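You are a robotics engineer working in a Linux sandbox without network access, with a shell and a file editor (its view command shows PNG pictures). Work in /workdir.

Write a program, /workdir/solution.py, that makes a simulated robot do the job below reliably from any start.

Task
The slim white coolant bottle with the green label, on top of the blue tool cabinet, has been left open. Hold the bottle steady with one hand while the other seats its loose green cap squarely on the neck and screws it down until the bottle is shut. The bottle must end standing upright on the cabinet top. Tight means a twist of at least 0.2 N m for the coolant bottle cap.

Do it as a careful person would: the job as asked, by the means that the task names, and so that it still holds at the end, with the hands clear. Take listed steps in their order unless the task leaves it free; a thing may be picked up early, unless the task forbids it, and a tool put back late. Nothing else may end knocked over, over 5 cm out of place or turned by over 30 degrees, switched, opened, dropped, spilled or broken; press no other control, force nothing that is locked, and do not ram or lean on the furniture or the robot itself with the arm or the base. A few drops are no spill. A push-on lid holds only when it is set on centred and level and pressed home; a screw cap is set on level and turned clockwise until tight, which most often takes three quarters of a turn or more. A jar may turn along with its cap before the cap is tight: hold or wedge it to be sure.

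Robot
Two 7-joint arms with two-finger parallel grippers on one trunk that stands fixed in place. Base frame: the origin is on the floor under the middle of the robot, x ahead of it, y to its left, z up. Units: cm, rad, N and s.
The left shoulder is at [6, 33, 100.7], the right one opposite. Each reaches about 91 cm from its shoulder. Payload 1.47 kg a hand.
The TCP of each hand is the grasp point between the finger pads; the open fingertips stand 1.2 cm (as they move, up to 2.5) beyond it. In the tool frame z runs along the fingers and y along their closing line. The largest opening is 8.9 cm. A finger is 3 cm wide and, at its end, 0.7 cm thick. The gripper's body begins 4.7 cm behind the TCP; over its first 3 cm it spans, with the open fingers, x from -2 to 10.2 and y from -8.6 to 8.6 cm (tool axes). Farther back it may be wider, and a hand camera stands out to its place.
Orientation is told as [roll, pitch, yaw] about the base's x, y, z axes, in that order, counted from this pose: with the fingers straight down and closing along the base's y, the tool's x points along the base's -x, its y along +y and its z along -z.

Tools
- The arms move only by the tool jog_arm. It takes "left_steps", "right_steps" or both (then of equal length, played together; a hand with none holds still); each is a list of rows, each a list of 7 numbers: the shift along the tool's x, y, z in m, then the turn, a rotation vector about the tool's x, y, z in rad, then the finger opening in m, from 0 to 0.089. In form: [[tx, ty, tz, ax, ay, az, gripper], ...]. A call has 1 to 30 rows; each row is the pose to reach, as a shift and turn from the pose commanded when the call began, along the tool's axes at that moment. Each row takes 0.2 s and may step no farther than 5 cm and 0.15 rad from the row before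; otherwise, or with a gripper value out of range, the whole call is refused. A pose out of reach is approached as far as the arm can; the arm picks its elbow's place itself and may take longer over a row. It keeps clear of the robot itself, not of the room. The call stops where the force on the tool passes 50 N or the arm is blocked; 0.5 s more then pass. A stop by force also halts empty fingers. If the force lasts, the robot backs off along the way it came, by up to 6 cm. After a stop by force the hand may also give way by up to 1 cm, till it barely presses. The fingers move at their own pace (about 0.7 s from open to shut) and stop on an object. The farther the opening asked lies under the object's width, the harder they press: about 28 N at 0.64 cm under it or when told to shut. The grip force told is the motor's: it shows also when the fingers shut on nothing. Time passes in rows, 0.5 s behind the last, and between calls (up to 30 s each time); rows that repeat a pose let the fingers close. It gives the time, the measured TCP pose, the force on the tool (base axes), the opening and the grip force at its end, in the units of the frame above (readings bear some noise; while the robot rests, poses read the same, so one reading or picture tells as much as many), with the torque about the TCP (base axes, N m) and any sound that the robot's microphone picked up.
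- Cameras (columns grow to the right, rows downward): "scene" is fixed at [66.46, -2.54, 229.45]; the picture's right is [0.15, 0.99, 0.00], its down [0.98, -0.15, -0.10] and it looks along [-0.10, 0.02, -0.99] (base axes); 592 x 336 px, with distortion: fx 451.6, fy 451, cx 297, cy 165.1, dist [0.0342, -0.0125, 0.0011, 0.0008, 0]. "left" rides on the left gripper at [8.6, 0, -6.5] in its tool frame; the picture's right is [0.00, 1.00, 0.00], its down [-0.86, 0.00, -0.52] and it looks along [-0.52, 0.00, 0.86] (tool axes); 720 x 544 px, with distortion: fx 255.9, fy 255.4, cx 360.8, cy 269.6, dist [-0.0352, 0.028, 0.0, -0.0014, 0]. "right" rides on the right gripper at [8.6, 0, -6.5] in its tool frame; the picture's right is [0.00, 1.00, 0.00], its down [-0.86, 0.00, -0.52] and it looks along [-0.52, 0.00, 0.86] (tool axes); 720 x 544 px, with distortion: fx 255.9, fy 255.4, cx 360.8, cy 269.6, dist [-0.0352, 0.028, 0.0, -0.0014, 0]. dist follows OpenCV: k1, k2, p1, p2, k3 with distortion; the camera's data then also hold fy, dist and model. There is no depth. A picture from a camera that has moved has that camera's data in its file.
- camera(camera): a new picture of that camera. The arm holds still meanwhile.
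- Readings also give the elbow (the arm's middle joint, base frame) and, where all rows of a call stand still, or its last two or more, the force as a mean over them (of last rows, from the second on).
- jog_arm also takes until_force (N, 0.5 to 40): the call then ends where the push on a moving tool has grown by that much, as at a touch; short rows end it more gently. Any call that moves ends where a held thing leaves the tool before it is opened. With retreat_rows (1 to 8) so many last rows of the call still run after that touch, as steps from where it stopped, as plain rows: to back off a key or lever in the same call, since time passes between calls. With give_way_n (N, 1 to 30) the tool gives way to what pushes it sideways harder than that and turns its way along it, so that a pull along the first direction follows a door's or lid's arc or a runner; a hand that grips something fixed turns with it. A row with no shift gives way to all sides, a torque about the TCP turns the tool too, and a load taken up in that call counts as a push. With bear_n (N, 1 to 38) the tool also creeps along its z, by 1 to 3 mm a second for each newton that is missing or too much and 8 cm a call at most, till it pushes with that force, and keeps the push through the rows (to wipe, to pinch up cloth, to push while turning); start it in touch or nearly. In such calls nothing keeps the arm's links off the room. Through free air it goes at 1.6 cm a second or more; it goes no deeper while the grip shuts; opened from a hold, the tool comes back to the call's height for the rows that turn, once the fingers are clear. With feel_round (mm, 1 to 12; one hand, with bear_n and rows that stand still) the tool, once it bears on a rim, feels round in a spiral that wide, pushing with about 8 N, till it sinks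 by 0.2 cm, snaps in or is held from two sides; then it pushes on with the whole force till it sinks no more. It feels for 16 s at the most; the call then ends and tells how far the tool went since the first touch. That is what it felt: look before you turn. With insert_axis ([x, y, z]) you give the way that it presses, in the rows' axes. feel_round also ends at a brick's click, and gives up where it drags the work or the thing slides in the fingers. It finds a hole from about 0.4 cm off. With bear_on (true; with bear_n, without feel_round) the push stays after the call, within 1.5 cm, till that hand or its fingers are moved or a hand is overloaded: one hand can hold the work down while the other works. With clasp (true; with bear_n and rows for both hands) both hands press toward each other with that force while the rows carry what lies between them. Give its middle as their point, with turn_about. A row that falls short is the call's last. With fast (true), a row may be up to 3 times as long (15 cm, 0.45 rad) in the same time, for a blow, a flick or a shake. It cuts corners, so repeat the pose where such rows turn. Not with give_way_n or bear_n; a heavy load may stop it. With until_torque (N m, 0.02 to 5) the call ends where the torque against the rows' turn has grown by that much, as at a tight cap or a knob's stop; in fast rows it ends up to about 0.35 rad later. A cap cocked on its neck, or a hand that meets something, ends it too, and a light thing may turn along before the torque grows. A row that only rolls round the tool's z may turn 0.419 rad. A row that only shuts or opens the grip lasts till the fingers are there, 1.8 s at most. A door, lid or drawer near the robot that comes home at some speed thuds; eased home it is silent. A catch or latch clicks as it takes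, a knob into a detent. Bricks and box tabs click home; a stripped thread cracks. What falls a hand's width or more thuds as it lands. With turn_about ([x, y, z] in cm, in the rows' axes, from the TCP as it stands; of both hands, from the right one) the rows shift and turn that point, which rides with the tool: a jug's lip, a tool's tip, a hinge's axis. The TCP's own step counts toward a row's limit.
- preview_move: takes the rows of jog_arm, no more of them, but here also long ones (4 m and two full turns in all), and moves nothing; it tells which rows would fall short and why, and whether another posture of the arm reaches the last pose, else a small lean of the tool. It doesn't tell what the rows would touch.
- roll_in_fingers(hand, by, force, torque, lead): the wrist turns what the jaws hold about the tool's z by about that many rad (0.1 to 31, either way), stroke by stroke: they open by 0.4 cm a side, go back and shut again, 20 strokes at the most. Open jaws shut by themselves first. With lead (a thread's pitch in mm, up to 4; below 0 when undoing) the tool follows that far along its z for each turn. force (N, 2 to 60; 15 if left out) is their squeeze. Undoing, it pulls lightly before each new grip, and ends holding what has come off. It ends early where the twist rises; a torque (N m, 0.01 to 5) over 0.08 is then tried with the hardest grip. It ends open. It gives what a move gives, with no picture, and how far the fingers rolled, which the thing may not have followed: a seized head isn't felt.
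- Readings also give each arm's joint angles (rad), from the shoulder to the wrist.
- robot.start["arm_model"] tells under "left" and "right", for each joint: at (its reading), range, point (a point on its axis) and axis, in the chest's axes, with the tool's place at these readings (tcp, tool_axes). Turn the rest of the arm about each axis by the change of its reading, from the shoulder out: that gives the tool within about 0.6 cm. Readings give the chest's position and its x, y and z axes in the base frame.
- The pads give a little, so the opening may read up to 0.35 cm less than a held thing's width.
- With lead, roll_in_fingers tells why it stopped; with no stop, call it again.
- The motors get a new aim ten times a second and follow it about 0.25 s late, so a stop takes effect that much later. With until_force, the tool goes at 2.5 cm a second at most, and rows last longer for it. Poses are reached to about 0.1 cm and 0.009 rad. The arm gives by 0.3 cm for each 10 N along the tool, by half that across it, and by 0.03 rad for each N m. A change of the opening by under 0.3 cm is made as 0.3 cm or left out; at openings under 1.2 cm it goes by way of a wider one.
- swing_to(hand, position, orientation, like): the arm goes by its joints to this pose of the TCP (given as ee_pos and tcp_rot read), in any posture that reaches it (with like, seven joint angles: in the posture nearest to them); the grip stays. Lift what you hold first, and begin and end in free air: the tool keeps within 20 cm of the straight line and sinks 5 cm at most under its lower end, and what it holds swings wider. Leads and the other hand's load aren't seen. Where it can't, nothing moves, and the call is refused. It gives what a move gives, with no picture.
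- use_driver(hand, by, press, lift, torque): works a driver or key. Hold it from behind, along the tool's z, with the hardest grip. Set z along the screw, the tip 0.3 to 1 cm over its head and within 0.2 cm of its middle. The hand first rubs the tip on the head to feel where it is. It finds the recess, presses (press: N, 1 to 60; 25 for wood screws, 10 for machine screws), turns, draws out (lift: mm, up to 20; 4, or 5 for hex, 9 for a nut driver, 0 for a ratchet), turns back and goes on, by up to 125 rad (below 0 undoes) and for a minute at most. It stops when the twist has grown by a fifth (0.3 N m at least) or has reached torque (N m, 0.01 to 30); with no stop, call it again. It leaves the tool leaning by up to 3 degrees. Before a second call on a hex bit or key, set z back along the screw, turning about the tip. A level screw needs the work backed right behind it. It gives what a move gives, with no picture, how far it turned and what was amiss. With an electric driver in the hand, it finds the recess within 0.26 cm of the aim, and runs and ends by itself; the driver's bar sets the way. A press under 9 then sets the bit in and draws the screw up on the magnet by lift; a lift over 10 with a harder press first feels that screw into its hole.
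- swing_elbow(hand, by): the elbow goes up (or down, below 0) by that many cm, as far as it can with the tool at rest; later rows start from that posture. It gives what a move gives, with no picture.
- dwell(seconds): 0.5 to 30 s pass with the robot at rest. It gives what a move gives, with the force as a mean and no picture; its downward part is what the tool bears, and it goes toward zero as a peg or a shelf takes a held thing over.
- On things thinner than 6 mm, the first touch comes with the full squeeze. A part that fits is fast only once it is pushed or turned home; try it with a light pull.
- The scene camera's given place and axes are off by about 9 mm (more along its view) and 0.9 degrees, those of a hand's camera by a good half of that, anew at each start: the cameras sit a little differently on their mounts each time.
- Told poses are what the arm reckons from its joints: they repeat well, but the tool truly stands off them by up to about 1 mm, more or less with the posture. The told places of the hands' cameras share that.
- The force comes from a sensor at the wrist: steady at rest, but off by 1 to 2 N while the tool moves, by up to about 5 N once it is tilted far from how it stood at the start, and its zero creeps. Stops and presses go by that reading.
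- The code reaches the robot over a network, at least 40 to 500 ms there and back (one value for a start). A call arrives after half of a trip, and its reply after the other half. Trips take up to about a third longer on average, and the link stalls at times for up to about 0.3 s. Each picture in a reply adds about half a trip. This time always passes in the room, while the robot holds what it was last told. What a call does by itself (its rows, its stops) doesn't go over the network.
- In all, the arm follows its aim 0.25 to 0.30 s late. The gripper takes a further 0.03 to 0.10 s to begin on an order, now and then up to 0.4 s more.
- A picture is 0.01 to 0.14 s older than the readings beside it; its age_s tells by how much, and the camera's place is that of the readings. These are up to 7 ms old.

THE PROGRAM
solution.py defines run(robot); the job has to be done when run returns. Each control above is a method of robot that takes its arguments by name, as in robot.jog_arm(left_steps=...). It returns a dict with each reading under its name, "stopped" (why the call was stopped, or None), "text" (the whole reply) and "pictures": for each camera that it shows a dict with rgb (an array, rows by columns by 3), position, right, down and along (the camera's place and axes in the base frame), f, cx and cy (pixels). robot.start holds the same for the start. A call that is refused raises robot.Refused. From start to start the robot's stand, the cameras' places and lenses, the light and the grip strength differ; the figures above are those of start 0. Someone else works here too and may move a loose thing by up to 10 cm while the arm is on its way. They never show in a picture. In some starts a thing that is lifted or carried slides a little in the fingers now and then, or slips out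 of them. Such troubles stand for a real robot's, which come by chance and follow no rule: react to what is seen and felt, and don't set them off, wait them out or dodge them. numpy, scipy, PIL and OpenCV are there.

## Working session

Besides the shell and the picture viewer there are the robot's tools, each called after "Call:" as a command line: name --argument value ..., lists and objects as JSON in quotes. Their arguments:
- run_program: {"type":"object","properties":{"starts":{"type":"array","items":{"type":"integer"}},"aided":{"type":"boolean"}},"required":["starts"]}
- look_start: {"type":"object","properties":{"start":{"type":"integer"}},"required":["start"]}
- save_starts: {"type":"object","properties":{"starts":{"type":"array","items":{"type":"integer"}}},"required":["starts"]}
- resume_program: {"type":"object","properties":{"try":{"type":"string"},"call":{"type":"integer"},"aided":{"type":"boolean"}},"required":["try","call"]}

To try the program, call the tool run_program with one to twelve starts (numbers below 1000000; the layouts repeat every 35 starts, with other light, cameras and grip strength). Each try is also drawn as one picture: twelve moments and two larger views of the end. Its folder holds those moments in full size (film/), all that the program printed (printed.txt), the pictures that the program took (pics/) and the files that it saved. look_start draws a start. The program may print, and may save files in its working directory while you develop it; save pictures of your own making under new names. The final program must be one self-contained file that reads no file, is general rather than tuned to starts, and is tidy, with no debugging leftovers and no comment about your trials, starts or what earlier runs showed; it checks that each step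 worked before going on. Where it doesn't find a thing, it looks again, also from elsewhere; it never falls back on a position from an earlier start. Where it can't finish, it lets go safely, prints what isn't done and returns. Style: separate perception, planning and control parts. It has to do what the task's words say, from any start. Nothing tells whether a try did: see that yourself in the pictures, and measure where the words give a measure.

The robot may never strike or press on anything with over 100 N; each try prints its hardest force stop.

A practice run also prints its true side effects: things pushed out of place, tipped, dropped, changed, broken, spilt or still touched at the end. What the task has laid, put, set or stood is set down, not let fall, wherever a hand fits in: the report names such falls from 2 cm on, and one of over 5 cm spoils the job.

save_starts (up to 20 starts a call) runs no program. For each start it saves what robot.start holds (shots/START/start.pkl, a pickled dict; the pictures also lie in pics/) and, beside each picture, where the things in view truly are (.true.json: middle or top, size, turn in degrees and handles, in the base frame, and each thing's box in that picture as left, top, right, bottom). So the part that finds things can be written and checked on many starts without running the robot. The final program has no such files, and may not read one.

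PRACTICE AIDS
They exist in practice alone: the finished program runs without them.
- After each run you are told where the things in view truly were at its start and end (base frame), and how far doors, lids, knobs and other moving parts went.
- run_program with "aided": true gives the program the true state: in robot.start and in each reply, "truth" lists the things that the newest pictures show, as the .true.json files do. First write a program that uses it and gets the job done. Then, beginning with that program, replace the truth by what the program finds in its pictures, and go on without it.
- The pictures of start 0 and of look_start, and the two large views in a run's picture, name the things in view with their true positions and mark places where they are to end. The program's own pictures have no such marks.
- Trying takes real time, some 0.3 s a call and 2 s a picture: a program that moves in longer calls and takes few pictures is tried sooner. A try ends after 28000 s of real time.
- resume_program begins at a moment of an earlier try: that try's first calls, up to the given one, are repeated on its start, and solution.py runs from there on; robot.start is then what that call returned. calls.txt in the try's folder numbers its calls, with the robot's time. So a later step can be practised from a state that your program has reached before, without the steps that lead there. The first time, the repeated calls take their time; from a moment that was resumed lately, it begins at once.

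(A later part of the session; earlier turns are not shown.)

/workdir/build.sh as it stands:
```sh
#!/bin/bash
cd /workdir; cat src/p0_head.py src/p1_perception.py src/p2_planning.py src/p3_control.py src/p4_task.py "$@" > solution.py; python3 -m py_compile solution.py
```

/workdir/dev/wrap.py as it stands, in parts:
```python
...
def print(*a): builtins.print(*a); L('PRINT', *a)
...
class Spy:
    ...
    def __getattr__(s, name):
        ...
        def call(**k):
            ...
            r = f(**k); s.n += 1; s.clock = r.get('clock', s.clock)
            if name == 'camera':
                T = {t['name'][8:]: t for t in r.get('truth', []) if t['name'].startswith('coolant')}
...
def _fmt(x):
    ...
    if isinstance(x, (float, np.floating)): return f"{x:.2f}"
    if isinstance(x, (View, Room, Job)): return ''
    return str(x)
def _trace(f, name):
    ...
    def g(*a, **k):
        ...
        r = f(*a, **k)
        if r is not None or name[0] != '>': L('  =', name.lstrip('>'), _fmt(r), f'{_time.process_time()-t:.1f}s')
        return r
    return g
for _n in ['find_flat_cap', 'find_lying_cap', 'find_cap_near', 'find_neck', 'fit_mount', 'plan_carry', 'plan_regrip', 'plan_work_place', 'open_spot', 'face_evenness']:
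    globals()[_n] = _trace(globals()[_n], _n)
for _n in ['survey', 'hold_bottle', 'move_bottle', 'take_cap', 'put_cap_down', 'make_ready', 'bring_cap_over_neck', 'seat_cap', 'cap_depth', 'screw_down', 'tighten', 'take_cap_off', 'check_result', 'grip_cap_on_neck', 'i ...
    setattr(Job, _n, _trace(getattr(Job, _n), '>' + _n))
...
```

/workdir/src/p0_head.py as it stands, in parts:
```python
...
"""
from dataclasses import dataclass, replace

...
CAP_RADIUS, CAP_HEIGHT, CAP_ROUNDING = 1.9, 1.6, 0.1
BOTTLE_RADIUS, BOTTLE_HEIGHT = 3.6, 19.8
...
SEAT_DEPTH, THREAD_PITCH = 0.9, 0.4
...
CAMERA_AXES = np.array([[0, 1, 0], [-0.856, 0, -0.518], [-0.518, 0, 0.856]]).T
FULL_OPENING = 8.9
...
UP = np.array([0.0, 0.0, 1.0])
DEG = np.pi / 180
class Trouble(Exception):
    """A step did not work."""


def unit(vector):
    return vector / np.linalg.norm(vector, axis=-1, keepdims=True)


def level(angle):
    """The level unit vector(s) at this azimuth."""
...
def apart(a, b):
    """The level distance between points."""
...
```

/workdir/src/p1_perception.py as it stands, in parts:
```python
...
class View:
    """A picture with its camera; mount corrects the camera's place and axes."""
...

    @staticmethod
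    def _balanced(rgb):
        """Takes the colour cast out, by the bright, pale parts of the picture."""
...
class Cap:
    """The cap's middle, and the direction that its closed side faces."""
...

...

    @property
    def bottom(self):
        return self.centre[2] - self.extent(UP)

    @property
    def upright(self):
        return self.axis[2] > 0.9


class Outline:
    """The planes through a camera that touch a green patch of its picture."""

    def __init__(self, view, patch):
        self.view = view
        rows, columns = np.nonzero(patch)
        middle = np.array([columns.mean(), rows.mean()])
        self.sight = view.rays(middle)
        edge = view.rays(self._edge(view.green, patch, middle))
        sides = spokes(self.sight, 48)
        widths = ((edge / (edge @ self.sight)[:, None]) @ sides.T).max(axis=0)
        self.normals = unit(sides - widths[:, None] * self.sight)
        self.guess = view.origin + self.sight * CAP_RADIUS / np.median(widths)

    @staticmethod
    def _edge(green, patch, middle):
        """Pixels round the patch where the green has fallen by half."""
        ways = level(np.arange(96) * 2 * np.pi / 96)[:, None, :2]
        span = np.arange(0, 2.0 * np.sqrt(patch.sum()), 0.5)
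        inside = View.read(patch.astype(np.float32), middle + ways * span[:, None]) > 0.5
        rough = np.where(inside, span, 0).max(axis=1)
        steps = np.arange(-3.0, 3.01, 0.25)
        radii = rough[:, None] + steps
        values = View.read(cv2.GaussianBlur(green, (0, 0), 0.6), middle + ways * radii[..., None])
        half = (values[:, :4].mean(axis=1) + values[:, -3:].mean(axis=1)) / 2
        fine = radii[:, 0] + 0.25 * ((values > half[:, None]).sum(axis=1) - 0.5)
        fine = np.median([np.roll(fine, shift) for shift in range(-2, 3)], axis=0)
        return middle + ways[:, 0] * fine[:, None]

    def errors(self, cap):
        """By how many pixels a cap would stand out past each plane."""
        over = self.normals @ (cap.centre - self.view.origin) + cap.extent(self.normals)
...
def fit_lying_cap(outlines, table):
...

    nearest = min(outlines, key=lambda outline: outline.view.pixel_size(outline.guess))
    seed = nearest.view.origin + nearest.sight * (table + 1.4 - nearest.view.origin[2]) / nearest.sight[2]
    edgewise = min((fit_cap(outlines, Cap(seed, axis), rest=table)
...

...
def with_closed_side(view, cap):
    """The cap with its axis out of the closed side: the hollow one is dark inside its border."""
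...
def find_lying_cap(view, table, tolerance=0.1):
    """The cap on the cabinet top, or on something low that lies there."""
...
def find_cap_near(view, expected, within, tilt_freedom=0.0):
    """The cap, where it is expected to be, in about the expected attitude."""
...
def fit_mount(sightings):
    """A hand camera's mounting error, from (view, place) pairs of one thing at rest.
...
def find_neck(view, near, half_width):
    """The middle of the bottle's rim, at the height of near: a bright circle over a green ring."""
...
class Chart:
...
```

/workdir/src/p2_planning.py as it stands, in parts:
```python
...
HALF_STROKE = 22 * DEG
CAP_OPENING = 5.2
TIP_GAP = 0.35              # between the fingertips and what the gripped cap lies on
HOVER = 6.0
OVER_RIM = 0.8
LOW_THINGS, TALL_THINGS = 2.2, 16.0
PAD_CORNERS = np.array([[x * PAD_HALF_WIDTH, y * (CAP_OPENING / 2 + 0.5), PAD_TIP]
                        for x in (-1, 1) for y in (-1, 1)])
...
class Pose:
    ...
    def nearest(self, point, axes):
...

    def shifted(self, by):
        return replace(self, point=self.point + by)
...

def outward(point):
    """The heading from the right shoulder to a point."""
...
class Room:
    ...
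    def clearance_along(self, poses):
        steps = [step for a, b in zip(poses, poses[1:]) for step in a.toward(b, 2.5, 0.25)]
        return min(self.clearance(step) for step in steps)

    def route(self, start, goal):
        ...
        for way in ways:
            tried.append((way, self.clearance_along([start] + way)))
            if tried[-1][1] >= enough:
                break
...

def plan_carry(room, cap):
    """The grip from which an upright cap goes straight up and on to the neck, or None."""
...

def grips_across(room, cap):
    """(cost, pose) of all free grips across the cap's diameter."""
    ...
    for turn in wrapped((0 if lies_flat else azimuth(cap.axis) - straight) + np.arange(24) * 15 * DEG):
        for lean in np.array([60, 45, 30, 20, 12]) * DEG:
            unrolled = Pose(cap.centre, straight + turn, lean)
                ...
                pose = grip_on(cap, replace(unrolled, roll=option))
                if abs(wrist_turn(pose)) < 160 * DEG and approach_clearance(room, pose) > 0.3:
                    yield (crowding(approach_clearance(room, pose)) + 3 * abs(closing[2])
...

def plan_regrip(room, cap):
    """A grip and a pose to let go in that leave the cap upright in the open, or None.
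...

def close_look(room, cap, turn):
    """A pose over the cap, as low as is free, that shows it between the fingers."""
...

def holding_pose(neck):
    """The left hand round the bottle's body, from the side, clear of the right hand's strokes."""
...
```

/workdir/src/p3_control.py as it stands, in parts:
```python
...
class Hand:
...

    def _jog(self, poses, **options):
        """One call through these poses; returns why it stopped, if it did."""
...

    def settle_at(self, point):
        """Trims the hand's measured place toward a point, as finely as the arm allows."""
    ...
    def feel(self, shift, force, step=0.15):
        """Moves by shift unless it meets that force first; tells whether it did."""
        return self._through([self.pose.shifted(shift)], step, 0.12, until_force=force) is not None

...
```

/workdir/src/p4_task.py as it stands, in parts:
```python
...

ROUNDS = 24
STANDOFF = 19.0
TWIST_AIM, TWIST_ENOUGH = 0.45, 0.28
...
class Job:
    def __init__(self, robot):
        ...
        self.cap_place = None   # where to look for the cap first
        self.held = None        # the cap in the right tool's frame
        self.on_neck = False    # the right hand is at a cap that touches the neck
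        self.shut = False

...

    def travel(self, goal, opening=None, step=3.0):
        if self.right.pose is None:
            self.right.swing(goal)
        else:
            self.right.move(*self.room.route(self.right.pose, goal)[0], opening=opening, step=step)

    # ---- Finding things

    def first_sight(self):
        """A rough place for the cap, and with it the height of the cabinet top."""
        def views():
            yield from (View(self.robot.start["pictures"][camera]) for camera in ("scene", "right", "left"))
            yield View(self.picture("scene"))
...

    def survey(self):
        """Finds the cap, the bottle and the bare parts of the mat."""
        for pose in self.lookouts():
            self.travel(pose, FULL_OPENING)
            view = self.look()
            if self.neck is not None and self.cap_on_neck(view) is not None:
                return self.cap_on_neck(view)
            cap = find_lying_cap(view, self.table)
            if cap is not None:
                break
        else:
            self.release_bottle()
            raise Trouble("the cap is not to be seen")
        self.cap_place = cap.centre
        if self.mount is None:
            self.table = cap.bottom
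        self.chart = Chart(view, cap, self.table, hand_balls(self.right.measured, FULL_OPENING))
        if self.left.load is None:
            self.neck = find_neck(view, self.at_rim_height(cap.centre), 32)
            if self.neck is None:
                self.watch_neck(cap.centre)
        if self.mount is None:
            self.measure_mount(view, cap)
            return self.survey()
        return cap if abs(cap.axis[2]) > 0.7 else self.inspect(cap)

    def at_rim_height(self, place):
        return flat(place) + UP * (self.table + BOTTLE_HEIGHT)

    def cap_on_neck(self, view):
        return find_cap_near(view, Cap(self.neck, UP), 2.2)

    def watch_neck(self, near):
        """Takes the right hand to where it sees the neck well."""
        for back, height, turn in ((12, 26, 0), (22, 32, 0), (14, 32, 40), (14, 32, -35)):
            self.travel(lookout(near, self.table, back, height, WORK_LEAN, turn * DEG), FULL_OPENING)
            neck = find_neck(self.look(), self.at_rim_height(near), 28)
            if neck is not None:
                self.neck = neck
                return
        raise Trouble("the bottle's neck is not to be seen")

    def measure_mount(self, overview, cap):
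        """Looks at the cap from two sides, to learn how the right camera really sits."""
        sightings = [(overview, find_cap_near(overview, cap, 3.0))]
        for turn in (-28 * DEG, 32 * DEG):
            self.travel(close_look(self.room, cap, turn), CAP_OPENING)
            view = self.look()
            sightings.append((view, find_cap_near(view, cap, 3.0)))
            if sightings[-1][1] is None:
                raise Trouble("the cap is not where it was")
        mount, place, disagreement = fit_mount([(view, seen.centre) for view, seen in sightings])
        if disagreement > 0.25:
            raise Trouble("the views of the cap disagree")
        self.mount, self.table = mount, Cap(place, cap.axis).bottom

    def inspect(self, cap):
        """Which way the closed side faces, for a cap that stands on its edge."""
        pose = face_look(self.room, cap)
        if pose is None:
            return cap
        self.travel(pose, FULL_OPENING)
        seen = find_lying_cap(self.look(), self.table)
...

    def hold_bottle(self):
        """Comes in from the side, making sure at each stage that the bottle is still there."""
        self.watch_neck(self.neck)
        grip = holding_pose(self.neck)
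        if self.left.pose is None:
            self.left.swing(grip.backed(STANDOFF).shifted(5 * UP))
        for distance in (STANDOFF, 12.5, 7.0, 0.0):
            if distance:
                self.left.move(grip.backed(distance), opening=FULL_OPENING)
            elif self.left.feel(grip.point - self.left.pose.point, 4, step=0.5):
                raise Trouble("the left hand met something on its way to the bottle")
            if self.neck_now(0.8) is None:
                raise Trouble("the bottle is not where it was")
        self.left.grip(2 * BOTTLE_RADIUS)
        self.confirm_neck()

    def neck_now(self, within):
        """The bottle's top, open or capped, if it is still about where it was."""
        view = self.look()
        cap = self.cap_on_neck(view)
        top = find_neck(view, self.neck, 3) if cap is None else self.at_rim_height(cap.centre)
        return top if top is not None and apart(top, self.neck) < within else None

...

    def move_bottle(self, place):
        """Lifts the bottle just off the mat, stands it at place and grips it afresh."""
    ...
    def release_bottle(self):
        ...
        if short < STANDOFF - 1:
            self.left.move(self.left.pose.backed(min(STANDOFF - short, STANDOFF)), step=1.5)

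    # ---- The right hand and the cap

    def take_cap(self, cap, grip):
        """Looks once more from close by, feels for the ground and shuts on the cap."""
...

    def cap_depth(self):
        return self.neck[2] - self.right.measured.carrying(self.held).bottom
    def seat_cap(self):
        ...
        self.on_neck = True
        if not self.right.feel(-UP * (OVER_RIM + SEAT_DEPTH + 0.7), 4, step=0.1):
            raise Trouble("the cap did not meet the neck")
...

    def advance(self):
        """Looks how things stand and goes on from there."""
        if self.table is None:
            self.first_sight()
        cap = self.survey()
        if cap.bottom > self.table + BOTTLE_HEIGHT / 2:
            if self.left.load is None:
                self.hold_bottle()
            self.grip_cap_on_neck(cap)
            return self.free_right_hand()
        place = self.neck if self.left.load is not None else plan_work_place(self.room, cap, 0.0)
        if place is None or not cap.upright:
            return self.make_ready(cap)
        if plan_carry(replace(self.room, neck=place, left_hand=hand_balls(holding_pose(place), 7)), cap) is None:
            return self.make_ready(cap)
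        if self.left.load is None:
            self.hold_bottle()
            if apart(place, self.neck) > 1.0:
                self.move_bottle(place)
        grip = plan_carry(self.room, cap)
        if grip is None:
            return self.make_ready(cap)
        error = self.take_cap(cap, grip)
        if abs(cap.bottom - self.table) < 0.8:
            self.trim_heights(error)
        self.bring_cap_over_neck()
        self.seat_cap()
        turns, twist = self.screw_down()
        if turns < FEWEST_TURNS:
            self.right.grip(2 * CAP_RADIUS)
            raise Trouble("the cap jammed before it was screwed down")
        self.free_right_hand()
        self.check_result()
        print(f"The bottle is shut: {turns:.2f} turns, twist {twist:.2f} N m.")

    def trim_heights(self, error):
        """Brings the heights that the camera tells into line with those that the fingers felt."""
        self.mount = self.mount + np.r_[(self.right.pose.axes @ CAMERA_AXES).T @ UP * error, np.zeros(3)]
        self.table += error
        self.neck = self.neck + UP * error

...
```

View /workdir/dev/m.png

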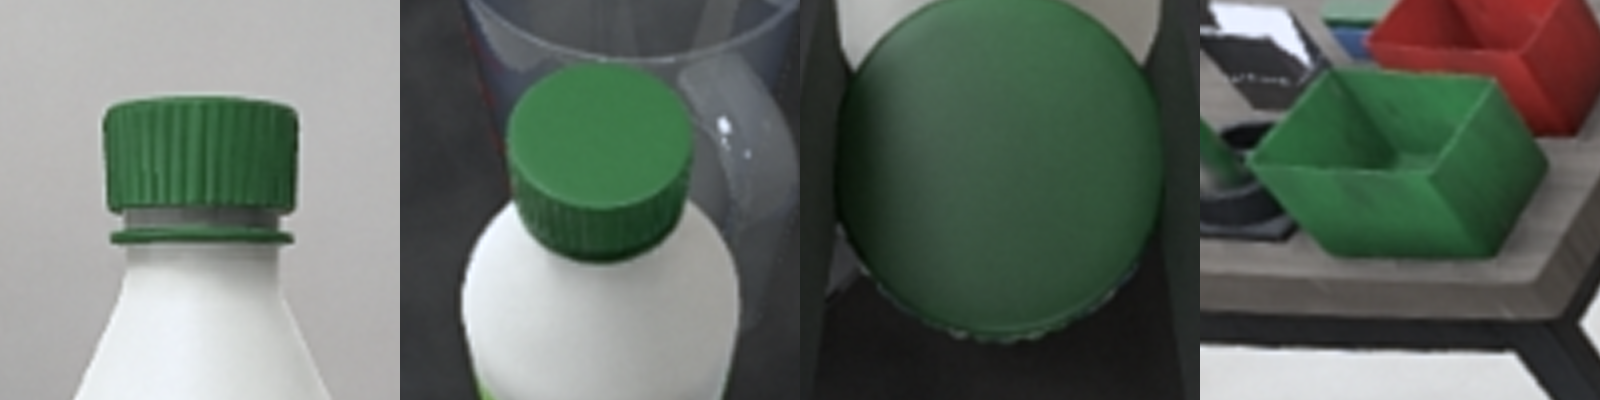

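```bash
cd /workdir; python3 - <<'E'
def sub(p,a,b,n=1):
    s=open(p).read();assert s.count(a)>=1,(p,a);open(p,'w').write(s.replace(a,b))
def between(p,a,b,new):
    s=open(p).read();i=s.index(a);j=s.index(b,i) if b else len(s);open(p,'w').write(s[:i]+new+s[j:])
sub('src/p0_head.py','from dataclasses import','from collections import Counter\nfrom contextlib import suppress\nfrom dataclasses import')
sub('src/p0_head.py','''    """A step did not work."""
''','''    """A step did not work."""


class OutOfReach(Trouble):
    """An arm fell short of a pose."""
''')
P='src/p2_planning.py'
sub(P,'''    def shifted(self, by):''','''    def angle_to(self, other):
        return Rotation.from_matrix(self.axes.T @ other.axes).magnitude()

    def distance_to(self, other):
        """One measure for shift and turn together."""
        return np.linalg.norm(other.point - self.point) + 10 * self.angle_to(other)

    def shifted(self, by):''')
sub(P,'''    @property
    def tip_height(self):''','''    @property
    def hovering(self):
        return self.shifted(self.rising * HOVER)

    @property
    def tip_height(self):''')
sub(P,'''def outward(point):''','''def steps_through(poses, step, turn_step):
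    return [pose for start, goal in zip(poses, poses[1:]) for pose in start.toward(goal, step, turn_step)]


def outward(point):''')
sub(P,'''        steps = [step for a, b in zip(poses, poses[1:]) for step in a.toward(b, 2.5, 0.25)]
        return min(self.clearance(step) for step in steps)''','''        return min(self.clearance(pose) for pose in steps_through(poses, 2.5, 0.25))''')
between(P,'def plan_carry','def grips_across','''def carrying_grips(room, cap):
    """The grips, best first, from which an upright cap goes straight up and on to the neck."""
    options = []
    for turn in np.arange(-90, 91, 7.5) * DEG:
        grip = grip_on(cap, Pose(cap.centre, outward(room.neck) + HALF_STROKE + turn, WORK_LEAN))
        clearance = room.clearance_along([grip.shifted(-UP), grip, grip.shifted(UP * BOTTLE_HEIGHT)])
        if clearance > 0.3:
            options.append((abs(turn) + crowding(clearance), grip))
    return [grip for _, grip in sorted(options, key=lambda option: option[0])]


''')
sub(P,"room.clearance_along([grip.shifted(-UP), grip, grip.shifted(UP * BOTTLE_HEIGHT)])","room.clearance_along([grip, grip, grip.shifted(UP * BOTTLE_HEIGHT)])")
sub(P,"room.clearance_along([grip, grip, grip.shifted(UP * BOTTLE_HEIGHT)])","room.clearance_along([grip, grip.shifted(UP * BOTTLE_HEIGHT)])")
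sub(P,"for pose in steps_through(poses, 2.5, 0.25))","for pose in poses[:1] + steps_through(poses, 2.5, 0.25))")
sub(P,"""            tried.append((way, self.clearance_along([start] + way)))
""","""            tried.append((way, min(map(self.clearance, steps_through([start] + way, 2.5, 0.25)))))
""")
between(P,'def plan_regrip','def close_look','''def regrips(room, cap):
    """(grip, pose to let go in), best first, that leave the cap in the open and nearer upright.

    The wrist can't turn a cap right over: one that lies upside down is first stood on its edge.
    """
    spot = open_spot(room, cap.centre)
    attitudes = [Pose(spot, outward(spot) + turn, lean, roll) for lean in LEANS
                 for roll in (0, -np.pi, np.pi) for turn in np.arange(-45, 46, 15) * DEG]
    attitudes = [pose for pose in attitudes if abs(wrist_turn(pose)) < WRIST_RANGE]
    upward = np.array([pose.axes[2] for pose in attitudes])
    plans = []
    for grip_cost, grip in grips_across(room, cap):
        held = grip.holding(cap)
        options = []
        for attitude, tilt in zip(attitudes, np.arccos(np.clip(upward @ held.axis, -1, 1))):
            falls_upright = tilt < 50 * DEG
            if falls_upright or abs(tilt - np.pi / 2) < 6 * DEG or tilt > 170 * DEG:
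                effort = 0.3 * (abs(attitude.roll - grip.roll) + abs(attitude.heading - outward(spot)))
                options.append((grip_cost + effort + tilt * (2 if falls_upright else 5), attitude))
        for cost, attitude in sorted(options, key=lambda option: option[0])[:8]:
            release = landing(attitude, held, spot)
            fall, clearance = release.carrying(held).bottom - spot[2], approach_clearance(room, release)
            if clearance > 0.3 and fall < 1.3:
                plans.append((cost + crowding(clearance) + fall, grip, release))
    return [plan[1:] for plan in sorted(plans, key=lambda plan: plan[0])]


''')
sub(P,"for lean in np.array([60, 45, 30, 20, 12]) * DEG:","for lean in LEANS:")
sub(P,"abs(wrist_turn(pose)) < 160 * DEG and","abs(wrist_turn(pose)) < WRIST_RANGE and")
sub(P,"CAP_OPENING = 5.2\n","LEANS = np.array([60, 45, 30, 20, 12]) * DEG\nWRIST_RANGE = 160 * DEG\nCAP_OPENING = 5.2\n")
sub(P,"def holding_pose(neck):",'''def way_to_neck(grip, neck):
    """The poses that a cap is carried and turned through."""
    over = screwing_pose(neck, HALF_STROKE)
    return [grip.at_height(over.point[2]), over.backed(SHORT_OF_NECK), over,
            screwing_pose(neck, -HALF_STROKE).shifted(-UP * (OVER_RIM + SEAT_DEPTH))]


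def holding_pose(neck):''')
sub(P,"OVER_RIM = 0.8\n","OVER_RIM = 0.8\nSHORT_OF_NECK = 5.5         # from here the camera sees the rim beyond the held cap\n")

C='src/p3_control.py'
between(C,'    def _jog(','    def settle_at','''    @property
    def twisted(self):
        """Whether the joints have wandered far from the working posture."""
        return np.abs(self.reading("joint angles") - WORKING_POSTURES[self.side]).max() > 1.3

    def _rows(self, poses):
        start, axes = self.pose.point, self.pose.axes
        return {f"{self.side}_steps": [[*(axes.T @ (pose.point - start) / 100).tolist(),
                                        *Rotation.from_matrix(axes.T @ pose.axes).as_rotvec().tolist(),
                                        min(self.opening / 100, 0.089)] for pose in poses]}

    def reaches(self, goals):
        """Whether the arm, in its present posture, could go through these poses."""
        try:
            reply = self.robot.preview_move(**self._rows(steps_through([self.pose, *goals], 40, 0.9)))
        except self.robot.Refused:
            return False
        return "every row is in reach" in reply["text"]

    def _jog(self, poses, **options):
        """One call through these poses; returns why it stopped, if it did."""
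        self.reply = self.robot.jog_arm(**self._rows(poses), **options)
        stopped = self.reply["stopped"]
        self.pose = poses[-1]
        if stopped or "bear_n" in options or self.measured.distance_to(self.pose) > 0.5:
            self.pose = self.measured
        if self.load is not None and (self.gap < self.load - 0.8 or "left the tool" in (stopped or "")):
            self.load = None
            raise Trouble(f"what the {self.side} hand held slipped out")
        return stopped

    def _through(self, goals, step, **options):
        poses = steps_through([self.pose, *goals], step, 0.12)
        while poses:
            turns = [self.pose.angle_to(pose) for pose in poses[:30]]
            count = next((index for index, turn in enumerate(turns) if turn > 1.9), len(turns))
            stopped = self._jog(poses[:count], **options)
            if stopped:
                return stopped
            poses = poses[count:]
        return None

    def move(self, *goals, step=3.0, opening=None):
        """Moves through free air."""
        self.opening = self.opening if opening is None else opening
        for way in (goals, goals[-1:]):
            stopped = self._through(way, step)
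            miss = self.measured.distance_to(goals[-1])
            if stopped:
                raise Trouble(f"the {self.side} hand was stopped: {stopped}")
            if miss < 0.5:
                return
            if miss > 3:
                break
        raise OutOfReach(f"the {self.side} hand fell short")

''')
sub(C,"self._through([self.pose.shifted(shift)], step, 0.12, until_force=force)","self._through([self.pose.shifted(shift)], step, until_force=force)")

T='src/p4_task.py'
between(T,'    def travel(','    # ---- Finding things','''    def travel(self, goal, opening=None, step=3.0):
        self.right.move(*self.room.route(self.right.pose, goal)[0], opening=opening, step=step)

    def go_high(self, pose):
        """Takes the open right hand to a pose above everything, in the arm's working posture."""
        if self.right.pose is not None:
            with suppress(OutOfReach):
                self.travel(pose, FULL_OPENING)
        if self.right.pose is None or self.right.twisted or self.right.pose.distance_to(pose) > 1:
            self.right.swing(pose)

''')
between(T,'    def survey(','    def at_rim_height','''    def survey(self):
        """Finds the cap, the bottle and the bare parts of the mat."""
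        for pose in self.lookouts():
            self.go_high(pose)
            view = self.look()
            cap = None if self.neck is None else self.cap_on_neck(view)
            if cap is not None:
                return cap
            cap = find_lying_cap(view, self.table)
            if cap is not None:
                break
        else:
            self.release_bottle()
            raise Trouble("the cap is not to be seen")
        off_centre = apart(cap.centre, self.cap_place) > 7
        self.cap_place = cap.centre
        if off_centre:
            return None
        if self.mount is None:
            self.table = cap.bottom
        self.chart = Chart(view, cap, self.table, hand_balls(self.right.measured, FULL_OPENING))
        if self.left.load is None:
            neck = find_neck(view, self.at_rim_height(cap.centre), 32)
            self.neck = self.watch_neck(cap.centre) if neck is None else neck
        if self.mount is None:
            self.measure_mount(pose, view, cap)
            return None
        return cap if abs(cap.axis[2]) > 0.7 else self.inspect(cap)

''')
between(T,'    def watch_neck(','    def inspect','''    def watch_neck(self, near):
        """Takes the right hand to where it sees the neck well, and tells where the neck is."""
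        for back, height, turn in ((12, 26, 0), (22, 32, 0), (14, 32, 40), (14, 32, -35)):
            self.travel(lookout(near, self.table, back, height, WORK_LEAN, turn * DEG), FULL_OPENING)
            neck = self.neck_in(self.look(), self.at_rim_height(near), 28)
            if neck is not None:
                return neck
        raise Trouble("the bottle's neck is not to be seen")

    def neck_in(self, view, near, within):
        """The top of the bottle, open or capped."""
        cap = find_cap_near(view, Cap(near, UP), 2.2)
        return find_neck(view, near, within) if cap is None else self.at_rim_height(cap.centre)

    def measure_mount(self, high_pose, high_view, cap):
        """Looks at the cap from two sides, to learn how the right camera really sits."""
        views = [high_view]
        for turn in (-28 * DEG, 32 * DEG):
            self.travel(close_look(self.room, cap, turn), CAP_OPENING)
            views.append(self.look())
            self.go_high(high_pose)
        caps = [find_cap_near(view, cap, 3.0) for view in views]
        if any(seen is None for seen in caps):
            raise Trouble("the cap is not where it was")
        mount, place, disagreement = fit_mount([(view, seen.centre) for view, seen in zip(views, caps)])
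        if disagreement > 0.25:
            raise Trouble("the views of the cap disagree")
        self.mount, self.table = mount, Cap(place, cap.axis).bottom

''')
between(T,'    def hold_bottle(','    def move_bottle','''    def hold_bottle(self):
        """Comes in from the side, making sure at each stage that the bottle is still there."""
        self.confirm_neck(self.watch_neck(self.neck), 1.5)
        grip = holding_pose(self.neck)
        if self.left.pose is None:
            self.left.swing(grip.backed(STANDOFF).shifted(5 * UP))
        for distance in (STANDOFF, 12.5, 7.0, 0.0):
            if distance:
                self.left.move(grip.backed(distance), opening=FULL_OPENING)
            elif self.left.feel(grip.point - self.left.pose.point, 4, step=0.5):
                raise Trouble("the left hand met something on its way to the bottle")
            self.confirm_neck(self.neck_in(self.look(), self.neck, 3), 0.6)
        self.left.grip(2 * BOTTLE_RADIUS)
        self.confirm_neck(self.neck_in(self.look(), self.neck, 3), 1.2)

    def confirm_neck(self, seen, within):
        if seen is None or apart(seen, self.neck) > within:
            self.release_bottle()
            raise Trouble("the bottle is not where it was")
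        self.neck = seen

''')
sub(T,"""        self.left.grip(2 * BOTTLE_RADIUS)
        self.watch_neck(place)
""","""        self.left.grip(2 * BOTTLE_RADIUS)
        self.confirm_neck(self.watch_neck(place), 1.2)
""")
sub(T,"""            self.left.move(self.left.pose.backed(min(STANDOFF - short, STANDOFF)), step=1.5)
""","""            with suppress(OutOfReach):
                self.left.move(self.left.pose.backed(min(STANDOFF - short, STANDOFF)), step=1.5)
""")
between(T,'    def take_cap(','    def cap_depth','''    def first_in_reach(self, plans):
        """The first of these lists of poses, each beginning with a grip, that the arm can follow."""
        previews = 0
        for grip, *rest in plans:
            if previews > 14 or any(grip.distance_to(failed) < 4 for failed in self.failed_grips):
                continue
            way, clearance = self.room.route(self.right.pose, grip.hovering)
            previews += 1
            if clearance > 0 and self.right.reaches([*way, grip, *rest]):
                return [grip, *rest]
        return None

    def take_cap(self, cap, grip):
        """Looks once more from close by, feels for the ground and shuts on the cap."""
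        self.failed_grips.append(grip)
        self.travel(grip.hovering, CAP_OPENING)
        view = self.look()
        seen = find_cap_near(view, cap, 1.5)
        if seen is None:
            raise Trouble("the cap is not where it was")
        if cap.upright and not with_closed_side(view, seen).upright:
            raise Trouble("the cap lies upside down")
        grip = grip_on(seen, grip)
        self.right.move(grip.shifted(grip.rising * 1.0))
        touched = self.right.feel(grip.rising * -2.4, 4)
        error = self.right.pose.tip_height - seen.bottom
        if not touched or abs(error) > 0.9:
            raise Trouble("the fingers did not meet the ground beside the cap")
        self.right.move(self.right.pose.shifted(grip.rising * TIP_GAP))
        self.right.grip(2 * CAP_RADIUS)
        held = self.right.measured.holding(Cap(seen.centre + UP * error, seen.axis))
        self.held = Cap(held.centre * [1, 0, 1], held.axis)
        self.failed_grips.clear()
        if cap.upright and abs(seen.bottom - self.table) < 0.7:
            self.trim_heights(error)

    def trim_heights(self, error):
        """Brings the heights that the camera tells into line with those that the fingers felt."""
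        self.mount = self.mount + np.r_[(self.right.pose.axes @ CAMERA_AXES).T @ UP * error, np.zeros(3)]
        self.table += error
        self.neck = self.neck + UP * error

    def put_cap_down(self, release):
        self.travel(release.hovering, step=2.0)
        self.right.move(release.shifted(UP * 1.2), step=2.0)
        self.cap_place = release.point
        self.right.feel(-2.6 * UP, 3)
        self.right.open(CAP_OPENING + 0.6)
        self.right.move(self.right.pose.hovering, step=1.5)

    def make_ready(self, cap):
        """One step toward an upright cap that lies in the open."""
        room = self.room
        routes = ((grip, release, *room.route(grip.hovering, release.hovering))
                  for grip, release in regrips(room, cap)[:60])
        plan = self.first_in_reach([grip, grip.hovering, *way, release]
                                   for grip, release, way, clearance in routes if clearance > 0.3)
        if plan is not None:
            self.take_cap(cap, plan[0])
            self.right.move(self.right.pose.hovering, step=1.5)
            self.put_cap_down(plan[-1])
        elif self.left.load is not None:
            self.release_bottle()
        else:
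            self.failed_grips.clear()
            place = plan_work_place(room, cap, apart(cap.centre, self.neck) + 5)
            if place is None:
                raise Trouble("there is no way to get at the cap")
            self.hold_bottle()
            self.move_bottle(place)

    def bring_cap_over_neck(self):
        """Stops short of the neck, sees cap and rim in one picture and closes the gap."""
        self.right.move(*way_to_neck(self.right.pose, self.neck)[:2], step=2.5)
        for farther in (0.0, 2.5):
            if farther:
                self.right.move(self.right.pose.backed(farther))
            view, expected = self.look(), self.right.measured.carrying(self.held)
            cap, rim = find_cap_near(view, expected, 0.9), find_neck(view, self.neck, 2)
            if cap is not None and rim is not None:
                break
        else:
            raise Trouble("the cap is not seen in the fingers, or the neck is not seen beyond it")
        self.neck = rim
        self.held = self.right.measured.holding(Cap(view.slid_to(cap.centre, expected.centre[2]), UP))
        goal = self.right.measured.with_cap_at(self.held, rim + UP * OVER_RIM).point
        self.right.move(self.right.pose.shifted(goal - self.right.measured.point), step=1.5)
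        self.right.settle_at(goal)

''')
sub(T,"(OVER_RIM + SEAT_DEPTH + 0.7)","(OVER_RIM + SEAT_DEPTH + 1.0)")
sub(T,"        self.held = None        # the cap in the right tool's frame\n","        self.held = None        # the cap in the right tool's frame\n        self.failed_grips = []\n")
between(T,'    def advance(',None,'''    def advance(self):
        """Looks how things stand and goes on from there."""
        self.free_right_hand()
        if self.left.load is None:
            self.release_bottle()
        if self.table is None:
            self.first_sight()
        cap = self.survey()
        if cap is None:
            return
        if cap.bottom > self.table + BOTTLE_HEIGHT / 2:
            if self.left.load is None:
                self.hold_bottle()
            self.grip_cap_on_neck(cap)
            return
        grip = self.prepare(cap) if cap.upright else None
        if grip is None:
            self.make_ready(cap)
        else:
            self.shut_bottle(cap, grip)

    def prepare(self, cap):
        """Has the left hand hold the bottle within the right hand's reach; returns a grip on the cap."""
        if self.left.load is None:
            place = plan_work_place(self.room, cap, 0.0)
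            if place is None or not carrying_grips(
                    replace(self.room, neck=place, left_hand=hand_balls(holding_pose(place), 7)), cap):
                return None
            shift = place - self.neck
            self.hold_bottle()
            if np.linalg.norm(shift) > 0:
                self.move_bottle(self.neck + shift)
        plan = self.first_in_reach([grip, *way_to_neck(grip, self.neck)] for grip in carrying_grips(self.room, cap))
        return None if plan is None else plan[0]

    def shut_bottle(self, cap, grip):
        self.take_cap(cap, grip)
        self.bring_cap_over_neck()
        self.seat_cap()
        turns, twist = self.screw_down()
        if turns < FEWEST_TURNS:
            self.right.grip(2 * CAP_RADIUS)
            raise Trouble("the cap jammed before it was screwed down")
        self.free_right_hand()
        self.check_result()
        self.shut = True
        print(f"The bottle is shut: {turns:.2f} turns, twist {twist:.2f} N m.")

    def check_result(self):
        """With both hands off it, the bottle has to stand where it was, with its cap on and level."""
        self.travel(lookout(self.neck, self.table, 12, 26, WORK_LEAN), FULL_OPENING)
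        self.release_bottle()
        from_above = self.cap_on_neck(self.look())
        from_side = find_cap_near(View(self.picture("left")), Cap(self.neck, UP), 4.0, tilt_freedom=0.3)
        if from_above is None and from_side is None:
            raise Trouble("the capped bottle is not seen standing in its place")
        if from_side is not None and from_side.axis[2] < np.cos(6 * DEG):
            raise Trouble("the cap sits askew")

    def let_go(self):
        """Leaves things as they are, with both hands empty and clear."""
        if self.right.pose is None:
            return
        if self.on_neck:
            self.right.load = None
        with suppress(Trouble, self.robot.Refused):
            self.free_right_hand()
        with suppress(Trouble, self.robot.Refused):
            self.go_high(lookout(self.right.pose.point, self.table or self.right.pose.point[2] - 28, 12, 28, WORK_LEAN))
        with suppress(Trouble, self.robot.Refused):
            self.release_bottle()


def run(robot):
    job = Job(robot)
    troubles = Counter()
    for _ in range(ROUNDS):
        try:
            job.advance()
        except (Trouble, robot.Refused) as trouble:
            print(f"Setback: {trouble}.")
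            troubles[str(trouble)] += 1
            if troubles[str(trouble)] >= MOST_SETBACKS:
                break
        if job.shut:
            return
    job.let_go()
    print("Not done: the cap is not screwed down on the bottle.")
''')
sub(T,"ROUNDS = 24\n","ROUNDS, MOST_SETBACKS = 36, 6\n")
sub('src/p1_perception.py','''    @staticmethod
    def read(''','''    def slid_to(self, point, height):
        """The point at that height on the same line of sight."""
        return self.origin + (point - self.origin) * (height - self.origin[2]) / (point[2] - self.origin[2])

    @staticmethod
    def read(''')
sub('src/p1_perception.py',"nearest.view.origin + nearest.sight * (table + 1.4 - nearest.view.origin[2]) / nearest.sight[2]","nearest.view.slid_to(nearest.guess, table + 1.4)")
sub('dev/wrap.py',"'plan_carry', 'plan_regrip', ","")
sub('dev/wrap.py',"'inspect']","'inspect', 'first_in_reach', 'trim_heights']")
sub('dev/wrap.py',"            if name == 'camera':","            if name == 'preview_move':\n                L(f'   #{s.n} preview', r['text'][:230])\n            elif name == 'camera':")
sub('dev/wrap.py',"    if isinstance(x, (View, Room, Job)): return ''","    if isinstance(x, (View, Room, Job)) or hasattr(x, '__next__'): return ''")
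sub('dev/wrap.py',"if r is not None or name[0] != '>': L(","if r is not None or (name[0] != '>' and name != 'find_cap_near'): L(")
E
./build.sh dev/wrap.py
cat > dev/sum.py <<'E'
import sys,glob,re
for d in sorted(glob.glob(f'/workdir/runs/{sys.argv[1]}_start*'),key=lambda x:int(x.split('start')[-1])):
    L=open(d+'/log.txt').read().split('\n');out=[];last=''
    for l in L:
        if l.startswith('   #') and '[' in l and ' pic ' not in l:last=l
        if 'feel_round' in l: out.append('FEEL('+l.split('] ')[-1][:45].strip()+')')
        if '= cap_depth' in l: out.append('d'+l.split()[2])
        if '= fit_mount' in l: out.append('m'+l.split()[-2].rstrip(')'))
        if l.startswith('>trim'): out.append('t'+l.split()[-1])
        if l.startswith('>move_bottle'): out.append('MOVE')
        if l.startswith('>make_ready'): out.append('READY'+l.split('] [')[-1].replace('])','').replace('  ',' ').join('[]'))
        if l.startswith('>take_cap_off'): out.append('OFF')
        if l.startswith('PRINT'): out.append('<'+l[6:].replace('Setback: ','').replace('The bottle is shut: ','')[:60]+'>')
        if 'Traceback' in l: out.append('CRASH')
    side=[l for l in L if '= find_cap_near' in l]
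    o=[];[o.append(x) for x in out if not o or o[-1]!=x]
    print(d.split('/')[-1],re.findall(r'\[(\d+)\]',last)[:1],' '.join(o),side[-1].split('] [')[-1][:18] if side else '')
E
```

```text
(no output)
```

Call:
run_program --starts '[0,1,2,6,8,9]' --aided true

```text
start 0: the program ran to its end; ended at 132 s after 81 calls; force stops 0; side effects: none; picture: runs/018_start0/film.png
truly, at the start (base frame, cm): coolant bottle middle [70.9, 4.1, 105.9], turned 135.0 degrees; coolant bottle cap middle [60.1, -6.4, 96.8], turned 135.0 degrees
truly, at the end (base frame, cm): coolant bottle middle [70.8, 4.1, 105.9], turned 132.0 degrees; coolant bottle cap middle [70.8, 4.1, 115.4], turned -137.0 degrees; measuring jug middle [79.9, 7.8, 103.2], turned -125.0 degrees; top tool cabinet drawer middle [78.0, 6.9, 86.3], slid to 0.0 (shut 0.0, open 37.5); folded cleaning cloth middle [76.7, -17.3, 97.0], turned 135.0 degrees; second tool cabinet drawer middle [78.0, 6.9, 75.5], slid to 0.0 (shut 0.0, open 37.5); mixing paddle middle [88.7, -22.3, 96.6], turned -135.0 degrees; lid middle [102.5, 7.8, 122.0], turned -155.0 degrees
truly, parts that move: top tool cabinet drawer slides from 0 (shut) to 375 (open) mm: 0 at the start, 0 to 0 on the way, 0 at the end; second tool cabinet drawer slides from 0 (shut) to 375 (open) mm: 0 at the start, 0 to 0 on the way, 0 at the end; third tool cabinet drawer slides from 0 (shut) to 375 (open) mm: 0 at the start, 0 to 0 on the way, 0 at the end
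Setback: what the right hand held slipped out.
The bottle is shut: 0.75 turns, twist 0.39 N m.

start 1: the program ran to its end; ended at 119 s after 83 calls; force stops 0; side effects: none; picture: runs/018_start1/film.png
truly, at the start (base frame, cm): coolant bottle middle [78.0, 11.2, 105.9], turned 135.0 degrees
truly, at the end (base frame, cm): coolant bottle middle [76.2, 9.7, 105.9], turned 128.0 degrees; coolant bottle cap middle [76.2, 9.7, 115.3], turned -137.0 degrees; measuring jug middle [87.0, 14.8, 103.2], turned -125.0 degrees; top tool cabinet drawer middle [85.0, 14.0, 86.3], slid to 0.0 (shut 0.0, open 37.5); folded cleaning cloth middle [83.8, -10.3, 97.0], turned 135.0 degrees; second tool cabinet drawer middle [85.0, 14.0, 75.5], slid to 0.0 (shut 0.0, open 37.5); mixing paddle middle [95.8, -15.2, 96.6], turned -135.0 degrees
truly, parts that move: top tool cabinet drawer slides from 0 (shut) to 375 (open) mm: 0 at the start, 0 to 0 on the way, 0 at the end; second tool cabinet drawer slides from 0 (shut) to 375 (open) mm: 0 at the start, 0 to 0 on the way, 0 at the end; third tool cabinet drawer slides from 0 (shut) to 375 (open) mm: 0 at the start, 0 to 0 on the way, 0 at the end
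The bottle is shut: 0.78 turns, twist 0.81 N m.

start 2: the program ran to its end; ended at 110 s after 70 calls; force stops 0; side effects: none; picture: runs/018_start2/film.png
truly, at the start (base frame, cm): coolant bottle middle [74.4, 7.6, 105.9], turned 135.0 degrees
truly, at the end (base frame, cm): coolant bottle middle [74.4, 7.5, 105.9], turned 132.0 degrees; coolant bottle cap middle [74.4, 7.5, 115.4], turned -134.0 degrees; measuring jug middle [83.4, 11.3, 103.2], turned -125.0 degrees; top tool cabinet drawer middle [81.5, 10.4, 86.3], slid to 0.0 (shut 0.0, open 37.5); folded cleaning cloth middle [80.3, -13.8, 97.0], turned 135.0 degrees; second tool cabinet drawer middle [81.5, 10.4, 75.5], slid to 0.0 (shut 0.0, open 37.5); mixing paddle middle [92.3, -18.7, 96.6], turned -135.0 degrees; lid middle [106.1, 11.3, 122.0], turned -155.0 degrees
truly, parts that move: top tool cabinet drawer slides from 0 (shut) to 375 (open) mm: 0 at the start, 0 to 0 on the way, 0 at the end; second tool cabinet drawer slides from 0 (shut) to 375 (open) mm: 0 at the start, 0 to 0 on the way, 0 at the end; third tool cabinet drawer slides from 0 (shut) to 375 (open) mm: 0 at the start, 0 to 0 on the way, 0 at the end
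The bottle is shut: 0.75 turns, twist 0.44 N m.

start 6: the program ran to its end; ended at 116 s after 69 calls; force stops 0; side effects: none; picture: runs/018_start6/film.png
truly, at the start (base frame, cm): coolant bottle middle [70.9, 4.1, 105.9], turned 135.0 degrees; coolant bottle cap middle [60.1, -6.4, 96.8], turned 135.0 degrees
truly, at the end (base frame, cm): coolant bottle middle [70.9, 4.1, 105.9], turned 134.0 degrees; coolant bottle cap middle [70.9, 4.1, 115.4], turned -134.0 degrees; measuring jug middle [79.9, 7.8, 103.2], turned -125.0 degrees; top tool cabinet drawer middle [78.0, 6.9, 86.3], slid to 0.0 (shut 0.0, open 37.5); folded cleaning cloth middle [76.7, -17.3, 97.0], turned 135.0 degrees; second tool cabinet drawer middle [78.0, 6.9, 75.5], slid to 0.0 (shut 0.0, open 37.5); lid middle [102.5, 7.8, 122.0], turned -155.0 degrees; mixing paddle middle [88.7, -22.3, 96.6], turned -135.0 degrees
truly, parts that move: top tool cabinet drawer slides from 0 (shut) to 375 (open) mm: 0 at the start, 0 to 0 on the way, 0 at the end; second tool cabinet drawer slides from 0 (shut) to 375 (open) mm: 0 at the start, 0 to 0 on the way, 0 at the end; third tool cabinet drawer slides from 0 (shut) to 375 (open) mm: 0 at the start, 0 to 0 on the way, 0 at the end
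The bottle is shut: 0.75 turns, twist 0.39 N m.

start 8: the program ran to its end; ended at 131 s after 86 calls; force stops 0; side effects: none; picture: runs/018_start8/film.png
truly, at the start (base frame, cm): coolant bottle middle [74.4, 7.6, 105.9], turned 135.0 degrees
truly, at the end (base frame, cm): coolant bottle middle [74.3, 7.6, 105.9], turned 130.0 degrees; coolant bottle cap middle [74.3, 7.6, 115.3], turned -148.0 degrees; measuring jug middle [83.4, 11.3, 103.2], turned -125.0 degrees; top tool cabinet drawer middle [81.5, 10.4, 86.3], slid to 0.0 (shut 0.0, open 37.5); folded cleaning cloth middle [80.3, -13.8, 97.0], turned 135.0 degrees; second tool cabinet drawer middle [81.5, 10.4, 75.5], slid to 0.0 (shut 0.0, open 37.5); mixing paddle middle [92.3, -18.7, 96.6], turned -135.0 degrees; lid middle [106.1, 11.3, 122.0], turned -155.0 degrees
truly, parts that move: top tool cabinet drawer slides from 0 (shut) to 375 (open) mm: 0 at the start, 0 to 0 on the way, 0 at the end; second tool cabinet drawer slides from 0 (shut) to 375 (open) mm: 0 at the start, 0 to 0 on the way, 0 at the end; third tool cabinet drawer slides from 0 (shut) to 375 (open) mm: 0 at the start, 0 to 0 on the way, 0 at the end
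Setback: what the right hand held slipped out.
The bottle is shut: 0.77 turns, twist 0.65 N m.

start 9: the program ran to its end; ended at 116 s after 79 calls; force stops 0; side effects: none; picture: runs/018_start9/film.png
truly, at the start (base frame, cm): coolant bottle middle [70.9, 4.1, 105.9], turned 135.0 degrees
truly, at the end (base frame, cm): coolant bottle middle [70.9, 4.1, 105.9], turned 130.0 degrees; coolant bottle cap middle [70.9, 4.1, 115.3], turned -143.0 degrees; measuring jug middle [79.9, 7.8, 103.2], turned -125.0 degrees; top tool cabinet drawer middle [78.0, 6.9, 86.3], slid to 0.0 (shut 0.0, open 37.5); folded cleaning cloth middle [76.7, -17.3, 97.0], turned 135.0 degrees; second tool cabinet drawer middle [78.0, 6.9, 75.5], slid to 0.0 (shut 0.0, open 37.5); mixing paddle middle [88.7, -22.3, 96.6], turned -135.0 degrees; lid middle [102.5, 7.8, 122.0], turned -155.0 degrees
truly, parts that move: top tool cabinet drawer slides from 0 (shut) to 375 (open) mm: 0 at the start, 0 to 0 on the way, 0 at the end; second tool cabinet drawer slides from 0 (shut) to 375 (open) mm: 0 at the start, 0 to 0 on the way, 0 at the end; third tool cabinet drawer slides from 0 (shut) to 375 (open) mm: 0 at the start, 0 to 0 on the way, 0 at the end
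The bottle is shut: 0.78 turns, twist 0.54 N m.
```

```bash
cd /workdir; python3 dev/sum.py 018
```

```text
018_start0 ['131'] m0.01 t0.04 <what the right hand held slipped out.> t-0.02 d0.03 FEEL(stopped in row 3 (right hand): it sank and be) d0.97 <0.75 turns, twist 0.39 N m.> 0.01 0.01 1.  ]) 0
018_start1 ['119'] m0.04 MOVE t-0.71 d0.98 <0.78 turns, twist 0.81 N m.> -0.   -0.01  1.  ]
018_start2 ['109'] m0.03 t-0.07 d-0.01 FEEL(stopped in row 3 (right hand): it sank and be) d0.94 <0.75 turns, twist 0.44 N m.> -0.03  0.01  1.  ]
018_start6 ['115'] m0.08 t0.20 d1.01 <0.75 turns, twist 0.39 N m.> -0.02  0.01  1.  ]
018_start8 ['131'] m0.02 t0.71 <what the right hand held slipped out.> t-0.02 d0.91 <0.77 turns, twist 0.65 N m.> -0.05  0.03  1.  ]
018_start9 ['115'] m0.04 t0.16 d0.87 <0.78 turns, twist 0.54 N m.> -0.02  0.02  1.  ]
```

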